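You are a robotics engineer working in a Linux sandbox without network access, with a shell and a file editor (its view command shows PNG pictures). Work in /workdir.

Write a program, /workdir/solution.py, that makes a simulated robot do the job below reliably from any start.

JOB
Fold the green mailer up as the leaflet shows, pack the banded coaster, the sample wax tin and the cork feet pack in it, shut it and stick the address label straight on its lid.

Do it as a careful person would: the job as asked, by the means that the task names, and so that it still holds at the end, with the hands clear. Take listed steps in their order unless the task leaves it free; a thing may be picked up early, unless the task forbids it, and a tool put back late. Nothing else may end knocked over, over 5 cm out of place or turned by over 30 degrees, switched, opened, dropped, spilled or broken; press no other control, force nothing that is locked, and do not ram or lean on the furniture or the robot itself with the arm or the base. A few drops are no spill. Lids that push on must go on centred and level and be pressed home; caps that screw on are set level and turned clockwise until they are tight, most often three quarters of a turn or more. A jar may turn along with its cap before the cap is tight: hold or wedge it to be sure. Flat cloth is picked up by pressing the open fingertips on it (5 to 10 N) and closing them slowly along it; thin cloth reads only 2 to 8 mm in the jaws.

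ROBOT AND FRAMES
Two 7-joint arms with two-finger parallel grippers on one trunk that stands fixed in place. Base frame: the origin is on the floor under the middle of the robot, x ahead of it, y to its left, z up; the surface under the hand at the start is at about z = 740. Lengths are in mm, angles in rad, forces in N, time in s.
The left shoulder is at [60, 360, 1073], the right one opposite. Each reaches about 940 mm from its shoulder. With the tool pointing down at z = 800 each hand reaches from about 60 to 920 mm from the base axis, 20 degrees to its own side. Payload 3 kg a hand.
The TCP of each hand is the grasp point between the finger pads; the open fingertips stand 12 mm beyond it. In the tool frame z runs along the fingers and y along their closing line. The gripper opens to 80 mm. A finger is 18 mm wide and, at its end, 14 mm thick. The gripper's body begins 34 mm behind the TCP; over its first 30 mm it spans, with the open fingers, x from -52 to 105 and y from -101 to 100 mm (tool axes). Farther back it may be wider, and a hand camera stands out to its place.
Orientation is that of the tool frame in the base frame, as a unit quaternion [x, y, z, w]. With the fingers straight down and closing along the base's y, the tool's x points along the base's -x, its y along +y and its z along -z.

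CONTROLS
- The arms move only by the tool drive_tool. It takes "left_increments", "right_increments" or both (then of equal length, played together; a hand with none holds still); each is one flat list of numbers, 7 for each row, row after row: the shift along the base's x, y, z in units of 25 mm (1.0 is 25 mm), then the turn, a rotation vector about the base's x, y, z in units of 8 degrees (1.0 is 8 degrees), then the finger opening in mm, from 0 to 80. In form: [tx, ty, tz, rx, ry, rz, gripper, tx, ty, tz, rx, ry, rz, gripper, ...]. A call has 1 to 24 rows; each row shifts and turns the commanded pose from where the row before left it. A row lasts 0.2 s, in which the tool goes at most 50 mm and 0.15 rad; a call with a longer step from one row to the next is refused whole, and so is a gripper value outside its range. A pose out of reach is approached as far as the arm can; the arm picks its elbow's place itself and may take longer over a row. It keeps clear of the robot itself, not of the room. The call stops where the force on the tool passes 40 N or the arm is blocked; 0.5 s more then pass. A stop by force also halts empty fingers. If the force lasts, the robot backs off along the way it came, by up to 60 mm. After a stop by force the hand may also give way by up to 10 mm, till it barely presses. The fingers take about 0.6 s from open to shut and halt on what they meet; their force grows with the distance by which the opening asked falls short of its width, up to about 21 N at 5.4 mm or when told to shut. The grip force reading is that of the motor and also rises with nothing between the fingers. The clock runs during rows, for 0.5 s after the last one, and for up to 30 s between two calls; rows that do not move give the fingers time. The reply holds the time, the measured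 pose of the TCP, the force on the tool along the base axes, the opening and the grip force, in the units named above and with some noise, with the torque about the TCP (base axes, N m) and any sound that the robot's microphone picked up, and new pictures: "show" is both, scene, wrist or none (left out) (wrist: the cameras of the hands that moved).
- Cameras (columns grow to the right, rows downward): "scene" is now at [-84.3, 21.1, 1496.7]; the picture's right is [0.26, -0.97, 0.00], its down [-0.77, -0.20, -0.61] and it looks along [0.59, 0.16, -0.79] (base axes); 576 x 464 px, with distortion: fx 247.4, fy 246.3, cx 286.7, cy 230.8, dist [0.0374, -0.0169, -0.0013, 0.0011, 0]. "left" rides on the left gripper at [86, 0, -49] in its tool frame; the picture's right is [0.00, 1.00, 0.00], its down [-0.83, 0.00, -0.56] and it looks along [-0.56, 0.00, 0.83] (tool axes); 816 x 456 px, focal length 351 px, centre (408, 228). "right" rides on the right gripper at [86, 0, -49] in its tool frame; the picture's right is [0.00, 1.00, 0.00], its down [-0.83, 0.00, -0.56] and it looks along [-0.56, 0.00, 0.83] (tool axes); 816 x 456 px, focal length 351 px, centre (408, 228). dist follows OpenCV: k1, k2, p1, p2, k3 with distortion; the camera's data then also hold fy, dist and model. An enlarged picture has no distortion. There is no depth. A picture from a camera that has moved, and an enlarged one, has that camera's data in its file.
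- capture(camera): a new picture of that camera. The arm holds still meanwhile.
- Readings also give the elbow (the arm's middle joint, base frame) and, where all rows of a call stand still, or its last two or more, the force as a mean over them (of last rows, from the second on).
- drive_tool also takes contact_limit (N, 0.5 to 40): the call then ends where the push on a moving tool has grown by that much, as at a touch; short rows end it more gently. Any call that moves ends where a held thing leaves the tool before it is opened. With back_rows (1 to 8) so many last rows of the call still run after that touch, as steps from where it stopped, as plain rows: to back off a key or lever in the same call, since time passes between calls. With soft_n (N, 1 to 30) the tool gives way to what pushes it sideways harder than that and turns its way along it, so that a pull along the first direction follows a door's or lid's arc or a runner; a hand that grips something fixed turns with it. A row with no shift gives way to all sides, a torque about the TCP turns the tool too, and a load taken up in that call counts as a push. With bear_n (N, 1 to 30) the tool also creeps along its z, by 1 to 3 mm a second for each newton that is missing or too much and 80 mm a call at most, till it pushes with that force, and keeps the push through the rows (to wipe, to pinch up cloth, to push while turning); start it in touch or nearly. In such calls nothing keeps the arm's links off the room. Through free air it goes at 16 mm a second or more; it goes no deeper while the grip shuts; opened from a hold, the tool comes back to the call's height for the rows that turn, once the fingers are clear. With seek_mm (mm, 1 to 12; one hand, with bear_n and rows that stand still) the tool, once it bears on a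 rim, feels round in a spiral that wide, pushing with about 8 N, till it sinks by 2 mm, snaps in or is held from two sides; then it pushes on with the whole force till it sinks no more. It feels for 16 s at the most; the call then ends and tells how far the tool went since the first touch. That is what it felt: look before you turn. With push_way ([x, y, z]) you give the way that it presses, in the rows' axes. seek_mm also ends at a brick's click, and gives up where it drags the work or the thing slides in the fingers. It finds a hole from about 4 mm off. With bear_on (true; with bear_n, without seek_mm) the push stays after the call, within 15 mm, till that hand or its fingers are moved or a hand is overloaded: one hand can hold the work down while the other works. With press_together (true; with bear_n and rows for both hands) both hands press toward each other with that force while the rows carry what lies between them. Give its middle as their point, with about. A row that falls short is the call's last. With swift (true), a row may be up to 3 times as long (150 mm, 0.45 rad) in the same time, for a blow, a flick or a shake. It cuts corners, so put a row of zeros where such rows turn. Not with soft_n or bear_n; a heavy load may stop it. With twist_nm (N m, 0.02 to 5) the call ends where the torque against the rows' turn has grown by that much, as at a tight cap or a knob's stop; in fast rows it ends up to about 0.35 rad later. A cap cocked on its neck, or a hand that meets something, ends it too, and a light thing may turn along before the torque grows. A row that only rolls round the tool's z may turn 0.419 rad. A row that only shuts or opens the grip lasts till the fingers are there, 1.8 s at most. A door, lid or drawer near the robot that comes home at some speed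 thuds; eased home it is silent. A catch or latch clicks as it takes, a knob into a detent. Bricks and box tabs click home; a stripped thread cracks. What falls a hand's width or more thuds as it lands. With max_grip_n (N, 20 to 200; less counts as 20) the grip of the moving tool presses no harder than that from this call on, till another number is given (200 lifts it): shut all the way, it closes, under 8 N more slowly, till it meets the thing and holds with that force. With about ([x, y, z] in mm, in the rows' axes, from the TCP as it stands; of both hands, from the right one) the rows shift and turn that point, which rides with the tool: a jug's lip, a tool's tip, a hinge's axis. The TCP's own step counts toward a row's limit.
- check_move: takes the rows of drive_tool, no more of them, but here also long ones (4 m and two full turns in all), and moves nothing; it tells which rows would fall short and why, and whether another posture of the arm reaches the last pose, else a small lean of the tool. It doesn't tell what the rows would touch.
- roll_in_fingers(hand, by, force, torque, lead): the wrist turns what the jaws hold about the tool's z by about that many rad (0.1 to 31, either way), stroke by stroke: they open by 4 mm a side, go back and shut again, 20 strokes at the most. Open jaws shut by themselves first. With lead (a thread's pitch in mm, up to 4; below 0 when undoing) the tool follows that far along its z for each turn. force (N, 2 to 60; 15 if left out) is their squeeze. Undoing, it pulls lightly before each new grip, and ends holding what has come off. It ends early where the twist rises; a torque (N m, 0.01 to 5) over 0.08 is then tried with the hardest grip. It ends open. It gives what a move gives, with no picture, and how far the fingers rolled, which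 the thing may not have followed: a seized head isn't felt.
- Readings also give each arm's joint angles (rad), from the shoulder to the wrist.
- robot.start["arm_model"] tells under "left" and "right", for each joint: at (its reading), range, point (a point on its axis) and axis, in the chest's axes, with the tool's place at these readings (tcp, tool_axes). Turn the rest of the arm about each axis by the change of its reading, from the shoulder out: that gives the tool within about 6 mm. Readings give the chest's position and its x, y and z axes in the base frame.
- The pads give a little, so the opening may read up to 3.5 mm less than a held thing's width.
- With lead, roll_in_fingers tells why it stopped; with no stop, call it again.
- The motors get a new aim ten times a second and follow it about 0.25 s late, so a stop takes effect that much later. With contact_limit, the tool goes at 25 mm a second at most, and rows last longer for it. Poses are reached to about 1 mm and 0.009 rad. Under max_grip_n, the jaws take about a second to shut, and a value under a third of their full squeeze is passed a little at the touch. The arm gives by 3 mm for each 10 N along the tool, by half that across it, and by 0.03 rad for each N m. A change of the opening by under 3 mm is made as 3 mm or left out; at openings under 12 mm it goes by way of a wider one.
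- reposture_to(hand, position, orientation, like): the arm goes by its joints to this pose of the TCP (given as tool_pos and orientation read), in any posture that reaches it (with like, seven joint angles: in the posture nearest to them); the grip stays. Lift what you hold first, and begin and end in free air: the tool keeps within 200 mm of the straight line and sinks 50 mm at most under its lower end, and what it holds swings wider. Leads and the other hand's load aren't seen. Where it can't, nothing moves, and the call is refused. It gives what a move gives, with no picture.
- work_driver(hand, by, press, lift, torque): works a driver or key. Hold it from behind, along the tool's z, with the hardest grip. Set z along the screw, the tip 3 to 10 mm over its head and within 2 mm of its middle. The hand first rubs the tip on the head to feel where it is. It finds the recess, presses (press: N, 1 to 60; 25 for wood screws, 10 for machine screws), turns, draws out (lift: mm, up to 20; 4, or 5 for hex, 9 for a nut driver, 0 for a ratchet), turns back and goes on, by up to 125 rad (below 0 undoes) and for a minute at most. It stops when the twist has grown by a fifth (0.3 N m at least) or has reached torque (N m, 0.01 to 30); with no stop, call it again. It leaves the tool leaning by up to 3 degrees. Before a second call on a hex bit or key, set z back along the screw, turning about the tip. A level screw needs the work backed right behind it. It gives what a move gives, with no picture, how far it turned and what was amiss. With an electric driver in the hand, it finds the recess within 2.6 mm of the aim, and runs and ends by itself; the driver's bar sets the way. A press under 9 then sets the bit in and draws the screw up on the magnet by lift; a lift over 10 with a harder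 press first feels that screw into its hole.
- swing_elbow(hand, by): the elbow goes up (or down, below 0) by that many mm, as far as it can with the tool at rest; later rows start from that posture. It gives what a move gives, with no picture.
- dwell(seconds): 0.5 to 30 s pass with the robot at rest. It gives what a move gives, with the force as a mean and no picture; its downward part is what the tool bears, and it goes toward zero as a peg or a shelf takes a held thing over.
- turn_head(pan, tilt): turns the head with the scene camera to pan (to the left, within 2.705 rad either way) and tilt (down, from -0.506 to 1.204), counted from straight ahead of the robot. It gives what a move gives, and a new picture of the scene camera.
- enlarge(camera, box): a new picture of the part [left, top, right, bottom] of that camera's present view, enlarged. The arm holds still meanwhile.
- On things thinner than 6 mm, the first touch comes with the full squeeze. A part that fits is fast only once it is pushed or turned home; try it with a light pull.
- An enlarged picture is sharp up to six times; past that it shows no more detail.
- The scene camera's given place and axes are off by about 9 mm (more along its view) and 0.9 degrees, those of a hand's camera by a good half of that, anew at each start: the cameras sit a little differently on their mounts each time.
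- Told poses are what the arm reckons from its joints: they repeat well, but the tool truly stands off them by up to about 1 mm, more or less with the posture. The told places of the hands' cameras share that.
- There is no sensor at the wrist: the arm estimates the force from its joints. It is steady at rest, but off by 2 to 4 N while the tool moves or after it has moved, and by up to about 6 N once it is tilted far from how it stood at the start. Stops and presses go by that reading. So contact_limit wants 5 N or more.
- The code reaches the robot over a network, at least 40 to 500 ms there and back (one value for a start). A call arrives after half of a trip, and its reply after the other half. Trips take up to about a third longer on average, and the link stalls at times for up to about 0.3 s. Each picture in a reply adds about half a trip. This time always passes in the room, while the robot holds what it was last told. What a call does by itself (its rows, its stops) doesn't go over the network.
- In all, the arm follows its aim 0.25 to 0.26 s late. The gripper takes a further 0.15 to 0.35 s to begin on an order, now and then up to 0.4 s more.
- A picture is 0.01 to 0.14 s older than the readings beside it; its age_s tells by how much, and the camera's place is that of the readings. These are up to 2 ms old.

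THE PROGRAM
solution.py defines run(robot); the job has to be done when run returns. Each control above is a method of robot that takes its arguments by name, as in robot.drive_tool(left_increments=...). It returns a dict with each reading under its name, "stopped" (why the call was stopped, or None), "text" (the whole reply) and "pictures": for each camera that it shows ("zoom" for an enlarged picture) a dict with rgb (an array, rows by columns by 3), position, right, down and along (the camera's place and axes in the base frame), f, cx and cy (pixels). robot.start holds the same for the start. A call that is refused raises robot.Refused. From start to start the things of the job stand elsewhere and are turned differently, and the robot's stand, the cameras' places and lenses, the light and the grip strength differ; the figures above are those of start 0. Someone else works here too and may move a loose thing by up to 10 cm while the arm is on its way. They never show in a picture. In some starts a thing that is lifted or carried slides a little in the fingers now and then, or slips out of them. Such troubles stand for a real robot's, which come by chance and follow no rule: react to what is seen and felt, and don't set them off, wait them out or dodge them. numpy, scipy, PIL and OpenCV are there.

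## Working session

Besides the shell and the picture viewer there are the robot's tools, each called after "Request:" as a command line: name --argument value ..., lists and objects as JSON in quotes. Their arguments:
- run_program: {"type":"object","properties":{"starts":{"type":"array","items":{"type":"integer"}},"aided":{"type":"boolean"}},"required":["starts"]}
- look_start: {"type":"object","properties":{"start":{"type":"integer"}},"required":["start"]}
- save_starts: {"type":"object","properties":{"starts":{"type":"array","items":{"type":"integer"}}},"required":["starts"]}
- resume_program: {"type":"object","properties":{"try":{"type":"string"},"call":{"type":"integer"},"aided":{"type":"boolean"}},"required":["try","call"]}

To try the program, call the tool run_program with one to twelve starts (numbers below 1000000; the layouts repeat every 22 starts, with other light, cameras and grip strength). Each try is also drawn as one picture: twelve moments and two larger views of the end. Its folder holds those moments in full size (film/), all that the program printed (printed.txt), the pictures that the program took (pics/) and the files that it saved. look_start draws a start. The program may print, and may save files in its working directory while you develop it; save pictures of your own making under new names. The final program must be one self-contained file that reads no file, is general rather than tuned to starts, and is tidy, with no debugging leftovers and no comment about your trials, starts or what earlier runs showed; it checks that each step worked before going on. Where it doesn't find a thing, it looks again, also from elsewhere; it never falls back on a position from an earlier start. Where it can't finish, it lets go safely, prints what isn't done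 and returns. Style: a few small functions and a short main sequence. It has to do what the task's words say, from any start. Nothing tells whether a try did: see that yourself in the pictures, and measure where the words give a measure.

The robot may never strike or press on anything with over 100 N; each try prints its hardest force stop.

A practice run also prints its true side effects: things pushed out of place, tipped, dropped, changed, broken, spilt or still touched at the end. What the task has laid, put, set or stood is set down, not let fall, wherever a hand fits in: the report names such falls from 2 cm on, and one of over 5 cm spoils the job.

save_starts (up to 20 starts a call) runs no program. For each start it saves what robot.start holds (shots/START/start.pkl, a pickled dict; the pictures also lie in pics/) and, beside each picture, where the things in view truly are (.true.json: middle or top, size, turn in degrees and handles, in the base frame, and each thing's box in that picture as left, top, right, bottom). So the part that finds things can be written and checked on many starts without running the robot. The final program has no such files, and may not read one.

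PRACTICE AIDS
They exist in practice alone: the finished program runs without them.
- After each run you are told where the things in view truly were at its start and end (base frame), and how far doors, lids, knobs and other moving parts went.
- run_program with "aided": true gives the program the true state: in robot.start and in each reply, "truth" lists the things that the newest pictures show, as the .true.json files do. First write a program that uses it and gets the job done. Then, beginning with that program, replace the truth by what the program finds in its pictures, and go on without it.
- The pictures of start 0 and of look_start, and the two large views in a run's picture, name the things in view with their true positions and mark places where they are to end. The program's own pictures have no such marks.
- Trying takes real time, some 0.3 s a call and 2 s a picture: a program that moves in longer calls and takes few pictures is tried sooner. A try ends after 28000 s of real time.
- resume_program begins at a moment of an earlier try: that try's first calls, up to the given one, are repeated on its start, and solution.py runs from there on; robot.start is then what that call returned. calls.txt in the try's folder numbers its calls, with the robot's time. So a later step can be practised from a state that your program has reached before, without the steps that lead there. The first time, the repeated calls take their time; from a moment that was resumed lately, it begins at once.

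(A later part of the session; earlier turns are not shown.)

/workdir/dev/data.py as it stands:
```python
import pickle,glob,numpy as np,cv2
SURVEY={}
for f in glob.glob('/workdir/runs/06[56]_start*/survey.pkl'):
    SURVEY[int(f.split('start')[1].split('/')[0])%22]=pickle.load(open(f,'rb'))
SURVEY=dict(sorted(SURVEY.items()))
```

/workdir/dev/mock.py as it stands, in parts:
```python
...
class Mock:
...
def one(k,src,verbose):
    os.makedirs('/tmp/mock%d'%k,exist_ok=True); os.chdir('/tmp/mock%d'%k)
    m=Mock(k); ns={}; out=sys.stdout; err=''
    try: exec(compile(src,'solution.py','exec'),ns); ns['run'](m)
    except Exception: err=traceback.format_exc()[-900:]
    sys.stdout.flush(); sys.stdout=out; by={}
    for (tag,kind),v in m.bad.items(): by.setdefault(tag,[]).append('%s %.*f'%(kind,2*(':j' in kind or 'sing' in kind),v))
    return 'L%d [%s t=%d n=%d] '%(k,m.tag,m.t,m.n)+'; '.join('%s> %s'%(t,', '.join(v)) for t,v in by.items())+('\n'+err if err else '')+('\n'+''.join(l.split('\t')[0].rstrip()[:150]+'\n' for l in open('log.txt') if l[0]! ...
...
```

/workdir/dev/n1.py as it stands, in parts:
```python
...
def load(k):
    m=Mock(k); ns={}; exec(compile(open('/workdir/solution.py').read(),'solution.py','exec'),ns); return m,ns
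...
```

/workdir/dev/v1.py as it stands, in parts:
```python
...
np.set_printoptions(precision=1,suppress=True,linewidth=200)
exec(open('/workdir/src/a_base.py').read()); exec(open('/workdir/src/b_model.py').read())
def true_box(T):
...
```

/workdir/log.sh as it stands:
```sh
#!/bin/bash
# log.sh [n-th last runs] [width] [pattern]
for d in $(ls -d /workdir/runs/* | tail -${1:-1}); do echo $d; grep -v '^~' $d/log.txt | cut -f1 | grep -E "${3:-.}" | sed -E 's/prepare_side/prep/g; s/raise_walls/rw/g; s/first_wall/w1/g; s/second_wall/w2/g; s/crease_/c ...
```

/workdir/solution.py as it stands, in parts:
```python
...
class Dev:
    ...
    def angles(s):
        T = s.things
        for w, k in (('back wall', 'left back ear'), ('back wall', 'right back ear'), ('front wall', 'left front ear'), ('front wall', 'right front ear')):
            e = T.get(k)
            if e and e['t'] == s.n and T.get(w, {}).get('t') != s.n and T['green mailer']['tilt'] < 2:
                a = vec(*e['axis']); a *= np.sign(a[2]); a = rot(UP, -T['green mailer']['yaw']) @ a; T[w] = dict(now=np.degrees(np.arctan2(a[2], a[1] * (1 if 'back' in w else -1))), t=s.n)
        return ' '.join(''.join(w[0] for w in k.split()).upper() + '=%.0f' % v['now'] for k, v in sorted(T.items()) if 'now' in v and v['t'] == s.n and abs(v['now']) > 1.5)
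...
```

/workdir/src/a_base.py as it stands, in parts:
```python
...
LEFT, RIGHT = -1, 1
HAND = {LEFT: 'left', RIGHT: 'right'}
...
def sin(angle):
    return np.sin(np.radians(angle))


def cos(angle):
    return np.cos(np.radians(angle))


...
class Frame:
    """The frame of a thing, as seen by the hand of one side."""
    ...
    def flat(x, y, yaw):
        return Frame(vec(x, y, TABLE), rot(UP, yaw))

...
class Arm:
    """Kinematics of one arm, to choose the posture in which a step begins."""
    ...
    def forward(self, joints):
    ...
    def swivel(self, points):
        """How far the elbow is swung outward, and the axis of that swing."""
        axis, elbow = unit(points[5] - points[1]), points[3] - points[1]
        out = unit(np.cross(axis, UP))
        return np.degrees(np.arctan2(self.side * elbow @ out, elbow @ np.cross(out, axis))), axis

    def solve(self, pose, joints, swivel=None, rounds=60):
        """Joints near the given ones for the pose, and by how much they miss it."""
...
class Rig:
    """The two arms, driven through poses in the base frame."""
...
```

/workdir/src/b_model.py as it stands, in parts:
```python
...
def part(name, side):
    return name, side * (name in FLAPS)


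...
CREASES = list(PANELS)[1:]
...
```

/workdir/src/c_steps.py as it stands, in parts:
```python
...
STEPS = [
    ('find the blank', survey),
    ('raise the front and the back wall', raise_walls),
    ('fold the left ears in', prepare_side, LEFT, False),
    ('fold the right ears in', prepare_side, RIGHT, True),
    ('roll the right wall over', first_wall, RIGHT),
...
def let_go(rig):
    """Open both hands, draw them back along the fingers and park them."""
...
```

Request:
resume_program --try "124_start10" --call 31 --aided true

```text
start 10: the program ran to its end; ended at 140 s after 68 calls; force stops 1, the hardest at 40 N; side effects: pk box front is still touched; picture: runs/125_start10/film.png
truly, at the start (base frame, mm): green mailer middle [556.0, -48.0, 741.0], turned -72.0 degrees; banded coaster middle [490.0, 275.0, 791.0], turned -90.0 degrees; green mailer inside top [560.0, -47.0, 743.0], turned -72.0 degrees; sample wax tin middle [720.0, 340.0, 748.0], turned 175.0 degrees; cork feet pack middle [725.0, 265.0, 748.0], turned -153.0 degrees; address label middle [527.0, -386.0, 815.0], turned -78.0 degrees; coaster stand middle [490.0, 275.0, 748.0], turned -84.0 degrees; green mailer left inner wall middle [492.0, 152.0, 741.0], turned to 0.0 degrees (shut 90.0, open 0.0); green mailer right front ear middle [504.0, -200.0, 741.0], turned to -0.0 degrees (shut 90.0, open 0.0); green mailer left wall top middle [503.0, 117.0, 741.0], turned to 0.0 degrees (shut 90.0, open 0.0); label feeder middle [552.0, -380.0, 777.0], turned -78.0 degrees; green mailer right outer wall middle [598.0, -179.0, 741.0], turned to 0.0 degrees (shut 90.0, open 0.0); green mailer right wall top middle [609.0, -214.0, 741.0], turned to 0.0 degrees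 (shut 90.0, open 0.0); green mailer right inner wall middle [620.0, -248.0, 741.0], turned to 0.0 degrees (shut 90.0, open 0.0); green mailer left outer wall middle [515.0, 82.0, 741.0], turned to 0.0 degrees (shut 90.0, open 0.0); green mailer left back ear middle [609.0, 104.0, 741.0], turned to 0.0 degrees (shut 90.0, open 0.0)
truly, at the end (base frame, mm): green mailer middle [563.0, -44.0, 742.0], turned -72.0 degrees; banded coaster middle [490.0, 275.0, 791.0], turned -90.0 degrees; green mailer inside top [566.0, -43.0, 743.0], turned -72.0 degrees; sample wax tin middle [720.0, 340.0, 748.0], turned 175.0 degrees; cork feet pack middle [725.0, 265.0, 748.0], turned -153.0 degrees; address label middle [527.0, -386.0, 815.0], turned -78.0 degrees; green mailer front wall middle [501.0, -64.0, 775.0], turned to 88.0 degrees (shut 90.0, open 0.0); green mailer left front ear middle [461.0, 58.0, 774.0], turned to -0.1 degrees (shut 90.0, open 0.0); green mailer left outer wall middle [520.0, 86.0, 742.0], turned to 0.5 degrees (shut 90.0, open 0.0); green mailer left wall top middle [509.0, 121.0, 742.0], turned to -0.0 degrees (shut 90.0, open 0.0); green mailer right front ear middle [541.0, -187.0, 774.0], turned to -0.0 degrees (shut 90.0, open 0.0); green mailer back wall middle [653.0, -14.0, 753.0], turned to 20.4 degrees (shut 90.0, open 0.0); green mailer left back ear middle [612.0, 107.0, 753.0], turned to 1.0 degrees (shut 90.0, open 0.0); green mailer left inner wall middle [497.0, 156.0, 742.0], turned to -0.0 degrees (shut 90.0, open 0.0); green mailer right outer wall middle [605.0, -174.0, 742.0], turned to 0.4 degrees (shut 90.0, open 0.0); green mailer right wall top middle [617.0, -209.0, 742.0], turned to -0.1 degrees (shut 90.0, open 0.0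)
truly, parts that move: green mailer left inner wall turns from 90 (shut) to 0 (open) degrees: 0 at the start, 0 to 0 on the way, -0 at the end; green mailer right front ear turns from 90 (shut) to 0 (open) degrees: -0 at the start, -0 to -0 on the way, -0 at the end; green mailer left wall top turns from 90 (shut) to 0 (open) degrees: 0 at the start, 0 to 0 on the way, -0 at the end; green mailer right outer wall turns from 90 (shut) to 0 (open) degrees: 0 at the start, 0 to 2.6 on the way, 0.4 at the end; green mailer right wall top turns from 90 (shut) to 0 (open) degrees: 0 at the start, -0.1 to 0 on the way, -0.1 at the end; green mailer right inner wall turns from 90 (shut) to 0 (open) degrees: 0 at the start, 0 to 0 on the way, -0 at the end; green mailer left outer wall turns from 90 (shut) to 0 (open) degrees: 0 at the start, 0 to 1.4 on the way, 0.5 at the end; green mailer left back ear turns from 90 (shut) to 0 (open) degrees: 0 at the start, 0 to 1 on the way, 1 at the end
```

```bash
cd /workdir; ./log.sh 1 210; ls $(ls -d runs/* | tail -1)
```

```text
/workdir/runs/125_start10
STEP 1 call 1 t=53 rw 
@5 rw locate at [556.07, -49.1, -72.32] err [ 0.8 -0.4 -0.1] mis 0 
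#9 rw/pin:1 |  | [556, -48, 742] -72.0 0 L [ 1 -1  1] 69.9 R [ 1 -2  1] 0.0 
#11 rw/pin:2 |  | [556, -48, 742] -72.0 0 L [ 1 -1  1] 69.9 R [  2 -12  27] 0.0 
#37 rw/scoop_edge:9 | BW=36 FW=40 | [572, -42, 780] -73.0 36 L [  0 -10  -1] 4.9 R [-2  4 25] 0.0 
#41 rw/pin:1 | BW=31 FW=21 L=6 | [594, -36, 786] -74.0 36 L [ 3  3 -7] 2.6 R [ -1 -16  29] 0.0 
#43 rw/pin:2 | BW=31 FW=21 L=6 | [594, -36, 786] -74.0 37 L [ 3  3 -7] 2.6 R [ -1 -14  25] 0.0 
#45 rw/roll_over:3 | BW=59 FW=32 ROW=2 | [607, -33, 797] -75.0 59 L [  4 -10 -11] 3.8 R [-4 10 27] 0.0 
#47 rw/roll_over:5 | FW=27 | [629, -26, 805] -73.0 53 L [ 0 -3 -1] 2.6 R [ 0 -2 -2] 0.0 
#49 rw/roll_over:6 | BW=46 FW=27 | [630, -25, 806] -73.0 53 L [ 1 -1 -2] 2.6 R [ 0 -3 -4] 0.0 
#52 rw/roll_over:7 | BW=48 FW=39 | [599, -35, 804] -72.0 55 L [ 1 -1  0] 2.6 R [2 0 0] 0.0 
#55 rw/roll_over:8 | BW=48 FW=46 | [603, -33, 791] -72.0 49 L [ 1 -3  3] 2.6 R [2 1 0] 0.0 
#58 rw/roll_over:10 | BW=53 FW=108 | [652, -17, 793] -74.0 53 L [ 0 -7  7] 8.7 R [2 1 0] 0.0 
#60 rw/roll_over:19 | BW=52 FW=113 | [652, -17, 793] -74.0 53 L [ 0 -9 10] 8.7 R [1 1 0] 0.0 
#62 rw/roll_over:23 | BW=21 FW=70 | [570, -42, 761] -72.0 17 L [ 1 -1 -3] 2.3 R [1 0 0] 0.0 
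#64 NOTE rw/roll_over:23 ['stopped in row 5 (left hand): the force on the tool passed its limit at 40 N (the readings are from after the stop); the commanded pose is now the measured one']
#64 rw/roll_over:23 | BW=20 FW=88 | [563, -44, 742] -72.0 0 L [ 0  0 -1] 2.3 R [1 0 0] 0.0 
SNAG 67 a move was stopped: stopped in row 5 (left hand): the force on the tool passed its limit at 40 N (the readings are from after the stop); the commanded pose is now the measured one | BW=20 FW=88 | [563, 
END t=139 calls=68
calls.txt
film
film.png
log.txt
pics
printed.txt
solution.py
views.pkl
z01.png
z02.png
z03.png
z04.png
z05.png
```

```bash
cd /workdir; ls dev shots; cat mock.sh; sed -n 1,140p dev/mock.py | cut -c1-220
```

```text
dev:
arm.py
cal.py
data.py
e1.py
e2.py
e3.py
e4.py
e5.py
e6.py
f1.py
f2.py
f3.py
f4.py
f5.py
g1.py
g2.py
g3.py
geo.py
h1.py
h2.py
i1.py
i2.py
i3.py
i4.py
i5.py
i6.py
i7.py
i8.py
j1.py
j2.py
j3.py
k0.py
k1.py
k2.py
k3.py
k4.py
k5.py
k6.py
k7.py
k8.py
k9.py
kin.py
l2.sh
last.sh
lay.py
lb.py
ld.py
lib0.py
lib1.py
look.py
m1.py
m2.py
m3.py
m4.py
m5.py
m6.py
m7.py
mk.sh
mock.py
n1.py
n2.py
n3.py
n4.py
pk.py
pl.py
plan.py
rect.py
sheet.py
st.py
survey.py
t1.py
t2.py
things.py
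v1.py
v2.py
v3.py
v4.py
v5.py
v6.py
v7.py
v8.py
v9.py
vdata.py
vs.py

shots:
0
1
10
11
2
3
4
5
6
7
8
9
#!/bin/bash
python3 /workdir/dev/mock.py ${1:-all} $2 | sed -E 's/prepare_side/prep/g; s/raise_walls/rw/g; s/first_wall/w1/g; s/second_wall/w2/g; s/crease_/c_/g' | grep -v '^$'
"""dry run: python3 dev/mock.py layouts [file]; reports reach, arm gaps and clutter"""
import sys,io,os,numpy as np,contextlib,traceback
sys.path.insert(0,'/workdir/dev')
from arm import *
from data import SURVEY
def rz(d): return Rot.from_euler('z',d,degrees=True).as_matrix()
def solid(t,tent=False):
    a,b,c=t['size']; z0,z1=t['foot_top_z']
    g=np.array([(x,y,z) for x in np.linspace(-a/2,a/2,int(a/12)+2) for y in np.linspace(-b/2,b/2,int(b/12)+2) for z in np.linspace(0,z1-z0,int((z1-z0)/12)+2)])
    if tent: g=g[abs(abs(g[:,1])-(b/2)*(1-g[:,2]/c))<7]
    else: g=g[(abs(g[:,0])>a/2-1)|(abs(g[:,1])>b/2-1)|(g[:,2]>z1-z0-1)]
    return g@rz(t['yaw']).T+np.array([*t['centre'][:2],z0])
def parts(w):
    return {'f+':(-9,9,w/2,w/2+14,-10,12),'f-':(-9,9,-w/2-14,-w/2,-10,12),'F+':(-10,10,w/2,w/2+24,-36,-10),'F-':(-10,10,-w/2-24,-w/2,-36,-10),
       'body':(-23,23,-101,101,-60,-35),'Body':(-31,31,-101,101,-103,-60),'block':(-53,-30,-17,17,-86,-47),'cam':(30,110,-15,15,-88,-49)}
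for _m in MOD.values(): _m['rng']=_m['rng']+[0.08,-0.08]
def mn(h,p,R,q,n=12):
    q=np.array(q,float); m=MOD[h]
    for it in range(n):
        P,A,t,T=fk(h,q); e=np.r_[(p-t)/300,Rot.from_matrix(R@T.T).as_rotvec()]
        if np.linalg.norm(e)<1e-4: break
        J=np.vstack([np.cross(A,t-P).T/300,A.T]); d=J.T@np.linalg.solve(J@J.T+1e-4*np.eye(6),e)
        out=(q+d<m['rng'][:,0])|(q+d>m['rng'][:,1])
        if out.any(): J[:,out]=0; d=J.T@np.linalg.solve(J@J.T+1e-3*np.eye(6),e)
        q=np.clip(q+d*min(1,0.3/max(1e-9,abs(d).max())),*m['rng'].T)
    return q,np.linalg.norm(e)*300
class Refused(Exception): pass
class Mock:
    Refused=Refused; mock=True
    def __init__(s,k):
        S=SURVEY[k]; s.k=k; s.T={n:dict(t,name=n) for n,t in S['things'].items()}; s.st=S['start']; s.tag='start'; s.bad={}; s.t=0; s.n=0
        s.q={h:np.array(s.st[h+'_joint angles']) for h in MOD}; s.cmd={h:fk(h,s.q[h])[2:] for h in MOD}; s.w={h:80. for h in MOD}
        T=s.T; s.C={'leaf':solid(T['mailer leaflet'],True),'feed':solid(T['label feeder']),'stand':solid(T['coaster stand']),'coas':solid(dict(T['coaster stand'],size=[14,96,99],foot_top_z=[740,839])),
          'tin':solid(T['sample wax tin']),'cork':solid(T['cork feet pack']),'label':solid(T['address label'])}
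        s.start=dict(s.reply(),arm_model=AM)
    def reply(s,**kw):
        r={'stopped':None,'text':'','time':s.t,'chest position':[0,0,1073],'chest axes':np.eye(3).tolist(),'truth':list(s.T.values()),'head pan, tilt':[0,0.9],'pictures':{},**kw}; s.n+=1
        for h,q in s.q.items():
            P,A,t,T=fk(h,q); r.update({h+'_tool_pos':t.tolist(),h+'_orientation':Rot.from_matrix(T).as_quat().tolist(),h+'_contact_force':[0,0,0],h+'_moment':[0,0,0],h+'_grip_width':s.width(h),h+'_grasp_force':0,h+'_join
        return r
    def width(s,h):
        f=sys._getframe()
        while f:
            L=f.f_locals
            if h=='left' and s.w[h]==0 and f.f_code.co_filename=='solution.py' and 'name' in L and 'width' in L:
                s.C.pop(L['name'][:4],None); return L['width']-1
            f=f.f_back
        return 71.1 if s.w[h]==70 else max(s.w[h],2.5)
    def flag(s,kind,v):
        k=(s.tag,kind); s.bad[k]=min(s.bad.get(k,1e9),v)
    def check(s,hands):
        g=gap(s.q['left'],s.q['right'])[0]
        if g[0]<5: s.flag('gap:'+g[1]+'/'+g[2],g[0])
        for h in hands:
            q=s.q[h]; P,A,t,T=fk(h,q); K=caps(h,q); m=np.minimum(q-MOD[h]['rng'][:,0],MOD[h]['rng'][:,1]-q)
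            if m.min()<0.03 and s.driving: s.flag(h[0]+':j%d'%(m.argmin()+1),m.min())
            sv=np.linalg.svd(np.vstack([np.cross(A,t-P).T/300,A.T]))[1][-1]
            if sv<0.13 and s.driving: s.flag(h[0]+':sing',sv)
            B=np.array(list(parts(s.w[h]).values()),float); names=list(parts(0))
            low=min(min(a[2],b[2])-r for n,(a,b,r) in K.items() if n not in('body','cam','fing','base'))
            low=min(low,min((t+T@[x,y,z])[2] for b in B[4:] for x in b[:2] for y in b[2:4] for z in b[4:]))
            own=min((segd(*K[a][:2],*K[b][:2])-K[a][2]-K[b][2],a+'/'+b) for a in ('base','sh','upper') for b in ('wrist','l6','l7','body','cam'))
            if own[0]<5: s.flag(h[0]+':own '+own[1],own[0])
            if low<745: s.flag(h[0]+':table',low-740)
            for n,X in s.C.items():
                if np.linalg.norm(X.mean(0)-t)>650: continue
                L=(X-t)@T; d=np.maximum(B[:,None,::2]-L,L-B[:,None,1::2]); d=(np.linalg.norm(np.maximum(d,0),axis=2)+np.minimum(d.max(2),0)).min(1); best=(d.min(),names[d.argmin()])
                for c in ('elbow','fore','bulge','wrist','l6','l7'):
                    a,b,r=K[c]; u=np.clip((X-a)@(b-a)/((b-a)@(b-a)),0,1)[:,None]; best=min(best,(np.linalg.norm(X-a-u*(b-a),axis=1).min()-r,c))
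                if best[0]<10 and not (best[1][0] in 'fF' and best[1]!='fore' and ('pick' in s.tag or 'take_label' in s.tag)): s.flag(h[0]+':'+n+'/'+best[1],best[0])
    def drive_tool(s,left_increments=None,right_increments=None,**kw):
        s.driving=True; R={h:np.reshape(x,(-1,7)) for h,x in (('left',left_increments),('right',right_increments)) if x}; n=max(map(len,R.values())); assert n<=24
        for i in range(n):
            for h,rows in R.items():
                r=rows[i]; p,Q=s.cmd[h]; assert np.linalg.norm(r[:3])<=2.001 and np.linalg.norm(r[3:6])*np.radians(8)<=0.1501 and 0<=r[6]<=80
                s.cmd[h]=p+25*r[:3],Rot.from_rotvec(np.radians(8*r[3:6])).as_matrix()@Q; s.w[h]=r[6]
                s.q[h],e=mn(h,*s.cmd[h],s.q[h])
                if e>2: s.flag(h[0]+':MISS',-e)
            if any(abs(rows[i][:6]).max()>0 for rows in R.values()) and (i%2 or i==n-1): s.check(R)
        s.t+=0.2*n+0.5
        return s.reply(**({'heard':'click, click'} if 'bear_n' in kw else {}))
    def reposture_to(s,hand,position,orientation,like):
        s.driving=False; R=Rot.from_quat(orientation).as_matrix(); q,e=mn(hand,np.array(position),R,like,40); q0=s.q[hand]; p0=fk(hand,q0)[2]; p=np.array(position)
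        if e>2: raise Refused('no posture')
        for u in np.linspace(0,1,12)[1:]:
            s.q[hand]=q0+(q-q0)*u; t=fk(hand,s.q[hand])[2]; (t[2]>min(p[2],p0[2])-60 and s.check([hand])); a=np.clip((t-p0)@(p-p0)/max(1,(p-p0)@(p-p0)),0,1); off=np.linalg.norm(t-p0-a*(p-p0))
            if off>300: s.flag(hand[0]+':swing',-off)
            if t[2]<min(p[2],p0[2])-150 and s.n>4: s.flag(hand[0]+':sink',t[2]-min(p[2],p0[2]))
        s.cmd[hand]=p,R; s.t+=3; return s.reply()
    def dwell(s,seconds): s.t+=seconds; return s.reply()
    def turn_head(s,pan,tilt): return s.capture('scene')
    def pic(s): return dict(rgb=np.zeros((8,8,3),np.uint8),position=np.array([0,0,1500.]),right=np.array([0,-1,0.]),down=np.array([-1,0,0.]),along=np.array([0,0,-1.]),f=250,cx=200,cy=200)
    def capture(s,camera): return s.reply(pictures={camera:s.pic()})
    def enlarge(s,camera,box): return s.reply(pictures={'zoom':s.pic()})
def one(k,src,verbose):
    os.makedirs('/tmp/mock%d'%k,exist_ok=True); os.chdir('/tmp/mock%d'%k)
    m=Mock(k); ns={}; out=sys.stdout; err=''
    try: exec(compile(src,'solution.py','exec'),ns); ns['run'](m)
    except Exception: err=traceback.format_exc()[-900:]
    sys.stdout.flush(); sys.stdout=out; by={}
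    for (tag,kind),v in m.bad.items(): by.setdefault(tag,[]).append('%s %.*f'%(kind,2*(':j' in kind or 'sing' in kind),v))
    return 'L%d [%s t=%d n=%d] '%(k,m.tag,m.t,m.n)+'; '.join('%s> %s'%(t,', '.join(v)) for t,v in by.items())+('\n'+err if err else '')+('\n'+''.join(l.split('\t')[0].rstrip()[:150]+'\n' for l in open('log.txt') if l[0]!
if __name__=='__main__':
    import multiprocessing as mp
    ks=list(SURVEY) if sys.argv[1]=='all' else [int(x) for x in sys.argv[1].split(',')]; src=open('/workdir/solution.py').read()
    with mp.Pool(2) as P:
        for r in P.starmap(one,[(k,src,len(sys.argv)>2) for k in ks]): print(r)
```

```bash
cd /workdir/dev; cat data.py | head -30; cat lay.py | head -40; python3 -c "
from data import SURVEY
print({n:(t['centre'],t['size'],t['yaw']) for n,t in SURVEY[0]['things'].items() if 'size' in t and 'green mailer ' not in n})
"
```

```text
import pickle,glob,numpy as np,cv2
SURVEY={}
for f in glob.glob('/workdir/runs/06[56]_start*/survey.pkl'):
    SURVEY[int(f.split('start')[1].split('/')[0])%22]=pickle.load(open(f,'rb'))
SURVEY=dict(sorted(SURVEY.items()))
import json,numpy as np,cv2,pickle
from PIL import Image
tiles=[]
for i in range(12):
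    d=json.load(open(f'shots/{i}/pics/000_scene.true.json'))
    T={t['name']:t for t in d['things']}
    m=T['green mailer']; a=np.radians(m['yaw']); M=np.array([[np.cos(a),-np.sin(a)],[np.sin(a),np.cos(a)]]); c=np.array(m['centre'][:2])
    s=pickle.load(open(f'shots/{i}/start.pkl','rb')); p=s['pictures']['scene']
    U,Vv=np.meshgrid(np.arange(-600,600,2.5),np.arange(480,-420,-2.5))
    X=np.stack([c[0]+M[0,0]*U+M[0,1]*Vv,c[1]+M[1,0]*U+M[1,1]*Vv,np.full_like(U,740)],-1)-np.array(p['position'])
    z=X@np.array(p['along']); x=X@np.array(p['right'])/z; y=X@np.array(p['down'])/z
    k=p.get('dist',[0]*5); r=x*x+y*y; f=1+k[0]*r+k[1]*r*r
    im=cv2.remap(p['rgb'],(x*f*p['f']+p['cx']).astype('f4'),(y*f*p['f']+p['cy']).astype('f4'),cv2.INTER_CUBIC)
    px=lambda q:(int((q[0]+600)/2.5),int((480-q[1])/2.5))
    for y0 in (360,-360): cv2.circle(im,px(M.T@(np.array([60,y0])-c)),5,(255,0,0),-1)
    out=[]
    for n in ('banded coaster','sample wax tin','cork feet pack','address label'):
        q=M.T@(np.array(T[n]['centre'][:2])-c); out.append(q.round()); cv2.circle(im,px(q),3,(0,0,255),-1)
    print(i,*out, T['coaster stand']['yaw']-m['yaw'])
    cv2.putText(im,str(i),(5,25),0,0.8,(255,255,0),2); tiles.append(im)
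Image.fromarray(np.vstack([np.hstack(tiles[k:k+4]) for k in (0,4,8)])).save('pics/lay.png')Traceback (most recent call last):
  File "<string>", line 3, in <module>
    print({n:(t['centre'],t['size'],t['yaw']) for n,t in SURVEY[0]['things'].items() if 'size' in t and 'green mailer ' not in n})
              ~^^^^^^^^^^
KeyError: 'centre'
```

```bash
cd /workdir; python3 dev/lay.py; cd dev; python3 -c "
from data import *
for k,S in SURVEY.items():
    T=S['things']; m=T['green mailer']; a=np.radians(m['yaw']); M=np.array([[np.cos(a),-np.sin(a)],[np.sin(a),np.cos(a)]]); c=np.array(m['centre'][:2])
    print(k, m['centre'][:2], m['yaw'], [(n[:12],(M.T@(np.array(T[n]['centre'][:2])-c)).round().tolist(), T[n]['yaw']-m['yaw']) for n in ('mailer leaflet','label feeder')])
print([(n,T[n]['size'],T[n]['foot_top_z']) for n in ('mailer leaflet','label feeder','coaster stand')]); print(list(T))
"
```

```text
0 [-292.  -23.] [-248.  310.] [-297.   97.] [ 324. -226.] 10.0
1 [-216. -123.] [-325. -121.] [-357.   38.] [402.  80.] 19.0
2 [-296.   -7.] [-224.  141.] [-454.   18.] [356.   4.] -15.0
3 [-289.   65.] [-366.  132.] [-268.  273.] [ 361. -104.] -45.0
4 [-331.   58.] [-331.  220.] [-222.  165.] [399.  -6.] 17.0
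5 [-390.  178.] [-227.  115.] [-243.  209.] [ 330. -157.] -22.0
6 [-306.  -80.] [-157. -164.] [-279.  238.] [386. 177.] 33.0
7 [-278.  161.] [-157.  365.] [-440.  196.] [ 329. -149.] -27.0
8 [-297.   34.] [-216.  153.] [-167.  346.] [ 350. -174.] -27.0
9 [-357.   59.] [-133.  330.] [-293.  372.] [375.  48.] -17.0
10 [-328.   37.] [-318.  276.] [-245.  257.] [ 312. -132.] -12.0
11 [-333.  139.] [-237.  258.] [-143.  375.] [331. -69.] 9.0
0 [469.0, 180.0] -64.0 [('mailer leafl', [484.0, -10.0], -26.0), ('label feeder', [340.0, -205.0], -36.0)]
1 [410.0, 85.0] -99.0 [('mailer leafl', [377.0, 303.0], 5.0), ('label feeder', [393.0, 104.0], 22.0)]
2 [491.0, 54.0] -98.0 [('mailer leafl', [375.0, 286.0], 8.0), ('label feeder', [355.0, 30.0], 1.0)]
3 [497.0, -46.0] -65.0 [('mailer leafl', [485.0, 88.0], -25.0), ('label feeder', [380.0, -87.0], -47.0)]
4 [387.0, 52.0] -81.0 [('mailer leafl', [443.0, 219.0], -7.0), ('label feeder', [416.0, 14.0], -39.0)]
5 [527.0, -107.0] -69.0 [('mailer leafl', [410.0, 116.0], -21.0), ('label feeder', [344.0, -134.0], -33.0)]
6 [411.0, 77.0] -110.0 [('mailer leafl', [316.0, 385.0], 23.0), ('label feeder', [379.0, 202.0], 15.0)]
7 [489.0, 59.0] -64.0 [('mailer leafl', [440.0, 90.0], -24.0), ('label feeder', [327.0, -123.0], 5.0)]
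8 [521.0, -11.0] -75.0 [('mailer leafl', [443.0, 126.0], -18.0), ('label feeder', [369.0, -158.0], -49.0)]
9 [404.0, 36.0] -80.0 [('mailer leafl', [435.0, 256.0], -10.0), ('label feeder', [373.0, 73.0], 3.0)]
10 [556.0, -48.0] -72.0 [('mailer leafl', [418.0, 154.0], -18.0), ('label feeder', [315.0, -106.0], -6.0)]
11 [512.0, -67.0] -75.0 [('mailer leafl', [449.0, 208.0], -15.0), ('label feeder', [348.0, -49.0], -39.0)]
[('mailer leaflet', [420.0, 193.0, 265.0], [740.0, 1005.0]), ('label feeder', [120.0, 118.0, 75.0], [740.0, 815.0]), ('coaster stand', [60.0, 80.0, 16.0], [740.0, 756.0])]
['green mailer', 'banded coaster', 'inside', 'sample wax tin', 'cork feet pack', 'address label', 'coaster stand', 'label feeder', 'right inner wall', 'right wall top', 'right outer wall', 'right front ear', 'left inner wall', 'left back ear', 'left lid wing', 'left wall top', 'right back ear', 'front wall', 'back wall', 'rod pad', 'right lid wing', 'left outer wall', 'left front ear', 'lid', 'mailer leaflet', 'small gauge', 'tuck flap']
```

View /workdir/pics/lay.png

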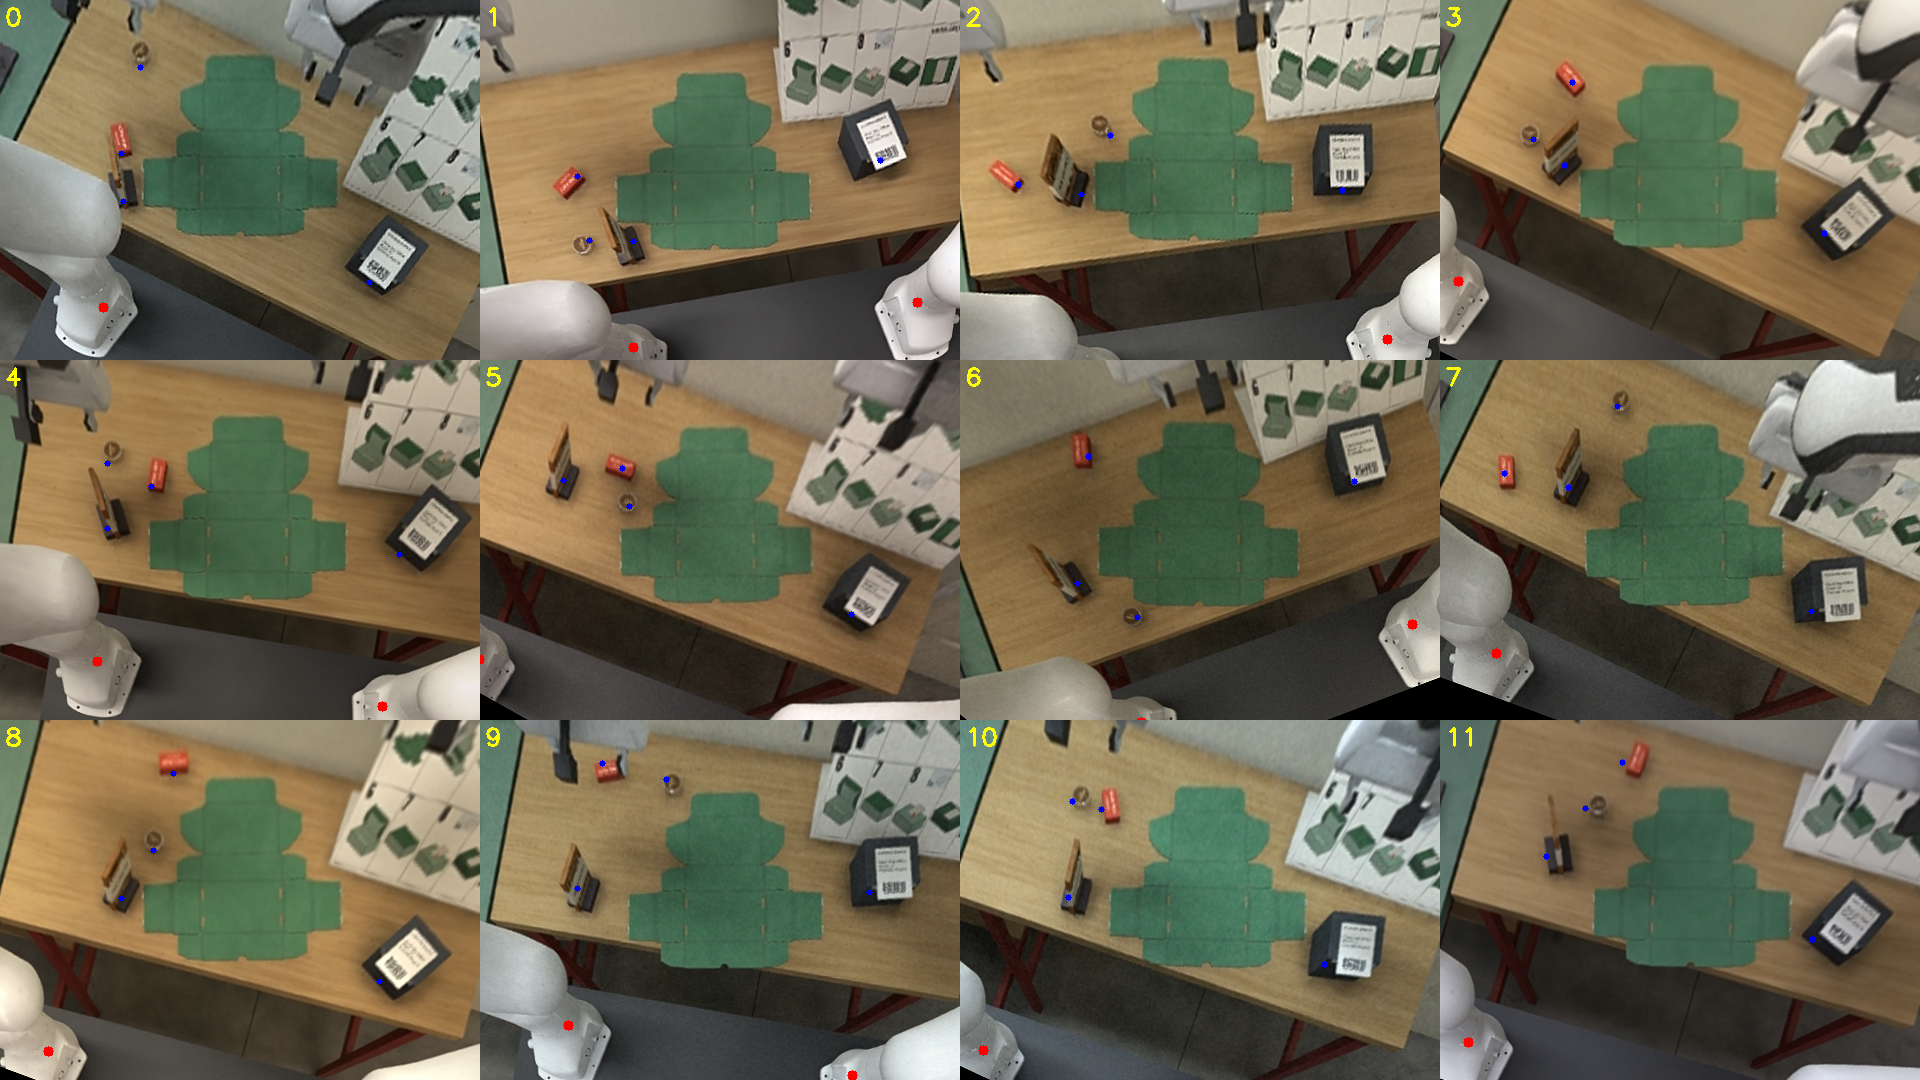

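```bash
cd /workdir; cat src/truth_eyes.py; cat > src/mock_eyes.py <<'EOF'

import sys
class Eyes:
    def __init__(s, rig):
        s.rig = rig; T = s.T = rig.robot.T; m = T['green mailer']; s.box = Frame.flat(*m['centre'][:2], m['yaw']); s.angles = dict.fromkeys(CREASES, 0); s.places = {}
    def locate(s, side=RIGHT, **a): s.angles.update({part(n, side): v for n, v in a.items()}); return s.box
    def demand(s, *a, **k): pass
    def recheck(s): pass
    def find(s, name):
        t = s.T[dict(coaster='coaster stand', tin='sample wax tin', cork='cork feet pack', label='address label')[name]]
        yaw = -90 if name == 'tin' else (t['yaw'] + 180) % 180 - 180
        s.places[name] = Frame.flat(*t['centre'][:2], yaw); return s.places[name]
    def refine(s, name, place): return place
    def confirm(s, name, place): return place
class Tagged:
    def __init__(s, m): s.m = m
    def __getattr__(s, n):
        f = sys._getframe(1); out = []
        while f and f.f_code.co_name not in ('run', '_run', 'main'):
            if 'self' not in f.f_locals and 's' not in f.f_locals and f.f_code.co_name not in ('attempt', '<lambda>'): out.append((f.f_code.co_name, f.f_lineno - f.f_code.co_firstlineno))
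            f = f.f_back
        w = out[::-1][:2]
        s.m.tag = STAGE + '/'.join(n for n, _ in w) + (':%d' % w[-1][1] if w else '')
        return getattr(s.m, n)
STAGE = ''
def run(robot):
    global STAGE
    rig = Rig(Tagged(robot)); let_go(rig); eyes = Eyes(rig); eyes.find('coaster')
    for k, (_, step, *d) in enumerate(STEPS):
        if k in robot.steps:
            STAGE = '%d.' % k; step(rig, eyes, *d)
EOF
python3 - <<'EOF'
p='/workdir/dev/mock.py'; s=open(p).read()
s=s.replace("return 71.1 if","return 71.6 if")
a=s.index('def one(')
s=s[:a]+'''def one(k,src,steps):
    m=Mock(k if isinstance(k,int) else 2); ns={}; err=''; m.steps=steps
    if not isinstance(k,int): m.T['green mailer']=dict(centre=k[:2],yaw=k[2]); m.C={}
    try: exec(compile(src,'solution.py','exec'),ns); ns['run'](m)
    except Exception: err=traceback.format_exc()[-500:]
    by={}
    for (tag,kind),v in m.bad.items():
        if tag[0].isdigit(): by.setdefault(tag,[]).append('%s %.*f'%(kind,2*(':j' in kind or 'sing' in kind),v))
    return 'L%s '%(k,)+'; '.join('%s> %s'%(t,', '.join(v)) for t,v in by.items())+('\\n'+err if err else '')
if __name__=='__main__':
    import multiprocessing as mp
    ks=list(SURVEY) if sys.argv[1]=='all' else eval('['+sys.argv[1]+']'); src=''.join(open('/workdir/src/'+f).read() for f in ('a_base.py','b_model.py','b_eyes.py','c_steps.py','mock_eyes.py'))
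    steps=eval('['+sys.argv[2]+']') if len(sys.argv)>2 else range(1,20)
    with mp.Pool(2) as P:
        for r in P.starmap(one,[(k,src,steps) for k in ks]): print(r)
'''
open(p,'w').write(s)
EOF
cat > mock.sh <<'EOF'
#!/bin/bash
# mock.sh layouts|all steps
OMP_NUM_THREADS=1 python3 /workdir/dev/mock.py "${1:-all}" $2 | sed -E 's/prepare_side\/?//g; s/raise_walls\/?//g; s/first_wall\/?//g; s/second_wall\/?//g; s/crease_/c_/g' | grep -v '^$'
EOF
time ./mock.sh all 1,2,3,4,5
```

```text
class Eyes:
    def __init__(self, rig):
        self.rig = rig; self.box = None; self.locate()
    def locate(self, side=RIGHT, **angles):
        DEV.shots(self, side, angles)
        b = DEV.true_box(self.box)
        if b is not None and not (DEV.mock and self.box): self.box = b
        return self.box
    def find(self, name):
        DEV.snap('scene')
        t = DEV.things[dict(coaster='coaster stand', tin='sample wax tin', cork='cork feet pack', label='address label')[name]]
        yaw = dict(coaster=t['yaw'], tin=-90, cork=(t['yaw'] + 90) % 180 - 180, label=t['yaw'])[name]
        return Frame.flat(*t['centre'][:2], yaw)


L0 1.roll_over:5> r:leaf/wrist 3; 1.roll_over:6> r:leaf/f- 2; 3.lift_flap:8> r:leaf/body 9; 4.:8> r:leaf/body 1; 4.:9> r:leaf/body 5, r:leaf/Body 9; 5.lift_flap:8> l:j4 0.03
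L1 3.tip_up:1> l:coas/cam 3; 3.lift_flap:10> l:coas/cam 3; 4.stand_walls:7> r:j7 0.02
L2 
L3 5.lift_flap:10> l:sing 0.11
L4 5.lift_flap:8> l:j4 0.00; 5.lift_flap:10> l:j4 0.01
L5 3.c_ears:16> r:leaf/cam 10
L6 3.lift_flap:8> r:j4 0.03; 3.:8> r:j4 0.02; 4.stand_walls:4> r:sing 0.13; 4.:7> r:j4 0.01; 4.:8> r:j4 0.03, r:sing 0.07; 4.:9> r:sing 0.08; 4.roll_wall:2> r:sing 0.10; 5.hold_front:2> r:sink -163
L7 1.pin:1> r:leaf/l7 -6; 1.roll_over:5> r:leaf/l7 -33; 3.c_ears:16> r:leaf/cam 8; 3.c_ears:17> r:leaf/cam 9
L8 
L9 
L10 1.pin:1> r:leaf/l7 -3; 1.roll_over:5> r:leaf/l6 -8, r:leaf/l7 -2, r:leaf/Body -6
L11 
real	1m24.074s
user	2m40.703s
sys	0m0.271s
```

```bash
cd /workdir; cat > dev/sw.py <<'EOF'
import sys,re,pickle,numpy as np
exec(open('/workdir/src/a_base.py').read())
st=pickle.load(open('/workdir/shots/0/start.pkl','rb')); A={s:Arm(st,s) for s in HAND}
last={s:None for s in HAND}
for l in open(sys.argv[1]):
    if l[0] in '~#' and '\t' in l:
        qs=eval('['+l.split('\t')[1].replace('] [','], [')+']')
        for s,q in zip((LEFT,RIGHT),qs):
            q=np.array(q)
            if last[s] is None or abs(q-last[s]).max()>0.15:
                P,D,t,T=A[s].forward(q); r=np.linalg.norm(P[5]-P[1])
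                pred=A[s].solve((t,T),last[s],rounds=30)[0] if last[s] is not None else q
                if s==int(sys.argv[2]): print(l.split(' ')[0], l.split(' ')[1][-22:], 'r=%.0f z=%.0f sw=%.0f pred=%.0f'%(r,t[2],A[s].swivel(P)[0],A[s].swivel(A[s].forward(pred)[0])[0]), q.round(1), 'elb',P[3].round())
                last[s]=q
EOF
python3 dev/sw.py runs/124_start6/log.txt -1 | tail -32; python3 dev/sw.py runs/124_start6/log.txt 1 | tail -22
```

```text
~7 survey:13 r=354 z=940 sw=61 pred=61 [-1.4  1.1  1.8  2.6 -1.1  1.2  0.8] elb [ 178.  613. 1242.]
~10 survey:15 r=394 z=941 sw=53 pred=52 [-0.8  0.9  1.7  2.5 -1.   1.1  1.2] elb [ 282.  487. 1276.]
~12 survey:15 r=501 z=931 sw=68 pred=69 [-0.8  1.2  1.5  2.1 -1.2  1.4 -0.7] elb [ 322.  513. 1194.]
~14 survey:15 r=340 z=860 sw=68 pred=67 [-1.2  1.2  1.5  2.6 -1.4  1.2 -0.5] elb [ 247.  601. 1190.]
~16 survey:17 r=394 z=1080 sw=70 pred=68 [-1.3  1.2  2.1  2.5 -0.9  1.6 -0.6] elb [ 209.  604. 1232.]
~17 survey:17 r=383 z=1120 sw=81 pred=91 [-2.4  1.3  2.3  2.5 -0.9  1.8 -0.1] elb [-125.  600. 1196.]
~31 raise_walls:2 r=572 z=1080 sw=47 pred=-25 [-0.7  0.8  1.5  1.8 -0.3  1.5  1.3] elb [ 285.  438. 1297.]
~32 raise_walls:2 r=544 z=772 sw=49 pred=48 [-0.4  1.1  1.   1.9 -0.6  1.   1.2] elb [ 363.  423. 1179.]
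~63 raise_walls/pin:1 r=588 z=760 sw=49 pred=50 [-0.3  1.2  0.9  1.7 -0.5  1.   1.2] elb [ 374.  395. 1155.]
~66 aise_walls/roll_over:5 r=591 z=927 sw=45 pred=46 [-0.6  0.9  1.1  1.7 -0.4  1.4  1.1] elb [ 327.  447. 1239.]
~67 aise_walls/roll_over:6 r=624 z=1081 sw=44 pred=44 [-0.6  0.8  1.3  1.5 -0.3  1.6  1.1] elb [ 298.  432. 1284.]
~68 aise_walls/roll_over:6 r=383 z=1120 sw=81 pred=83 [-2.4  1.3  2.3  2.5 -0.9  1.8 -0.1] elb [-125.  600. 1196.]
~90 re_side/crease_ears:14 r=362 z=1080 sw=65 pred=47 [-1.4  1.2  2.2  2.6 -0.8  1.6 -0.1] elb [ 165.  617. 1245.]
~91 re_side/crease_ears:14 r=326 z=1007 sw=64 pred=64 [-1.4  1.2  2.1  2.7 -1.   1.4 -0.1] elb [ 169.  621. 1237.]
~92 re_side/crease_ears:15 r=365 z=883 sw=58 pred=53 [-1.   1.   1.6  2.6 -1.3  1.1  0.1] elb [ 275.  542. 1239.]
~94 re_side/crease_ears:15 r=365 z=976 sw=61 pred=60 [-1.3  1.1  1.9  2.6 -1.1  1.3 -0.1] elb [ 211.  589. 1250.]
~95 re_side/crease_ears:16 r=442 z=901 sw=72 pred=69 [-1.1  1.3  1.5  2.3 -1.5  1.1 -0.8] elb [ 269.  595. 1162.]
~96 re_side/crease_ears:17 r=420 z=876 sw=63 pred=66 [-0.8  1.1  1.5  2.4 -1.5  1.1  0.8] elb [ 313.  520. 1204.]
~98 re_side/crease_ears:17 r=383 z=981 sw=65 pred=62 [-1.1  1.1  1.8  2.5 -1.3  1.3  0.7] elb [ 245.  576. 1233.]
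~99 prepare_side:10 r=418 z=1081 sw=67 pred=65 [-1.2  1.1  2.   2.4 -1.1  1.5  0.6] elb [ 233.  575. 1248.]
~104 prepare_side:14 r=383 z=1121 sw=81 pred=104 [-2.4  1.3  2.3  2.5 -0.9  1.8 -0.1] elb [-125.  599. 1196.]
~108 pare_side/hold_front:2 r=323 z=1080 sw=65 pred=54 [-1.4  1.2  2.3  2.7 -1.   1.4 -0.5] elb [ 160.  628. 1231.]
~109 pare_side/hold_front:2 r=256 z=878 sw=18 pred=58 [-1.6  0.3  2.   2.9 -1.1  0.4 -0.5] elb [ 132.  439. 1382.]
~110 pare_side/hold_front:3 r=263 z=790 sw=-7 pred=-10 [-2.2 -0.3  2.7  2.9 -0.3 -0.2 -1. ] elb [ 177.  249. 1357.]
~114 prepare_side/tip_up:1 r=420 z=804 sw=-8 pred=-4 [-2.7 -0.5  2.9  2.4 -2.1 -0.6  0.4] elb [ 268.  288. 1314.]
~130 pare_side/lift_flap:10 r=420 z=801 sw=-11 pred=-10 [-2.5 -0.5  2.7  2.4 -2.1 -0.5  0.6] elb [ 253.  261. 1317.]
~131 pare_side/lift_flap:10 r=428 z=797 sw=-16 pred=-14 [-2.2 -0.5  2.6  2.3 -2.2 -0.5  0.7] elb [ 230.  222. 1315.]
~132 pare_side/lift_flap:10 r=442 z=794 sw=-22 pred=-21 [-2.  -0.6  2.4  2.3 -2.3 -0.5  1. ] elb [ 200.  177. 1304.]
~138 prepare_side:12 r=386 z=792 sw=-11 pred=-11 [-2.2 -0.4  2.6  2.5 -2.2 -0.2  0.8] elb [ 196.  231. 1341.]
~140 pare_side/free_front:2 r=382 z=875 sw=-15 pred=-15 [-1.4 -0.3  1.9  2.5 -2.6 -0.4  1.2] elb [ 123.  240. 1370.]
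~143 prepare_side:15 r=404 z=949 sw=-12 pred=-14 [-0.8 -0.2  1.3  2.4 -2.9 -0.6  1.5] elb [  87.  273. 1386.]
~144 prepare_side:15 r=383 z=1120 sw=80 pred=-21 [-2.4  1.3  2.3  2.5 -0.9  1.8 -0.1] elb [-126.  599. 1196.]
~89 prepare_side/tip_up:1 r=363 z=829 sw=48 pred=46 [-0.6  0.9  1.2  2.6 -1.8  0.6  0.9] elb [ 322. -435. 1253.]
~100 prepare_side:11 r=428 z=793 sw=48 pred=47 [-0.3  0.9  1.2  2.3 -1.3  0.9  0.6] elb [ 344. -364. 1234.]
~101 prepare_side:12 r=424 z=791 sw=44 pred=43 [-0.2  0.9  1.1  2.4 -1.5  1.   0.8] elb [ 333. -334. 1251.]
~103 pare_side/free_front:2 r=408 z=879 sw=42 pred=41 [-0.3  0.7  1.4  2.4 -1.2  1.   0.7] elb [ 298. -359. 1297.]
~105 prepare_side:15 r=451 z=1081 sw=46 pred=42 [-0.7  0.8  2.   2.3 -0.9  1.4  0.5] elb [ 258. -419. 1326.]
~106 prepare_side:15 r=382 z=1120 sw=81 pred=105 [-2.4  1.4  2.3  2.5 -0.9  1.8 -0.1] elb [-126. -599. 1195.]
~115 re_side/crease_ears:14 r=443 z=1081 sw=62 pred=10 [-0.7  1.   2.   2.3 -0.9  1.5  1. ] elb [ 299. -462. 1270.]
~116 re_side/crease_ears:14 r=406 z=981 sw=61 pred=60 [-0.7  1.   1.8  2.4 -1.   1.3  1.1] elb [ 315. -458. 1252.]
~117 re_side/crease_ears:15 r=461 z=859 sw=60 pred=58 [-0.4  1.1  1.4  2.2 -1.3  1.2  1. ] elb [ 355. -403. 1206.]
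~119 re_side/crease_ears:15 r=416 z=952 sw=60 pred=59 [-0.7  1.   1.7  2.4 -1.1  1.3  1. ] elb [ 313. -469. 1248.]
~120 re_side/crease_ears:16 r=389 z=876 sw=65 pred=62 [-1.   1.1  1.5  2.5 -1.6  1.2  0.2] elb [ 292. -550. 1202.]
~121 re_side/crease_ears:17 r=489 z=850 sw=63 pred=66 [-0.4  1.1  1.4  2.1 -1.4  1.3  1.6] elb [ 361. -412. 1188.]
~123 re_side/crease_ears:17 r=446 z=956 sw=63 pred=61 [-0.6  1.1  1.7  2.3 -1.3  1.4  1.7] elb [ 328. -454. 1235.]
~124 epare_side/lift_flap:7 r=481 z=1080 sw=63 pred=62 [-0.7  1.   1.9  2.2 -1.1  1.6  1.6] elb [ 304. -457. 1267.]
~125 epare_side/lift_flap:7 r=311 z=1080 sw=51 pred=80 [-1.7  1.1  2.4  2.7 -0.6  1.3  1.5] elb [  87. -614. 1277.]
~126 epare_side/lift_flap:7 r=251 z=948 sw=44 pred=43 [-1.7  0.9  2.1  2.9 -0.9  0.9  1.6] elb [ 108. -582. 1308.]
~127 epare_side/lift_flap:8 r=250 z=854 sw=18 pred=25 [-1.4  0.3  1.7  2.9 -0.9  0.3  1.6] elb [ 157. -430. 1377.]
~132 pare_side/lift_flap:10 r=282 z=860 sw=14 pred=13 [-0.9  0.2  1.4  2.8 -0.7  0.1  1.5] elb [ 181. -377. 1376.]
~134 pare_side/lift_flap:10 r=315 z=873 sw=15 pred=15 [-0.7  0.3  1.3  2.7 -0.7  0.2  1.6] elb [ 192. -367. 1372.]
~137 prepare_side:8 r=243 z=910 sw=29 pred=28 [-1.6  0.6  2.   2.9 -0.9  0.4  1.6] elb [ 126. -504. 1359.]
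~141 prepare_side:14 r=301 z=1079 sw=47 pred=46 [-1.7  1.   2.4  2.8 -0.6  1.1  1.5] elb [  78. -603. 1290.]
~142 prepare_side:14 r=383 z=1120 sw=81 pred=105 [-2.4  1.3  2.3  2.5 -0.9  1.8 -0.1] elb [-126. -599. 1196.]
```

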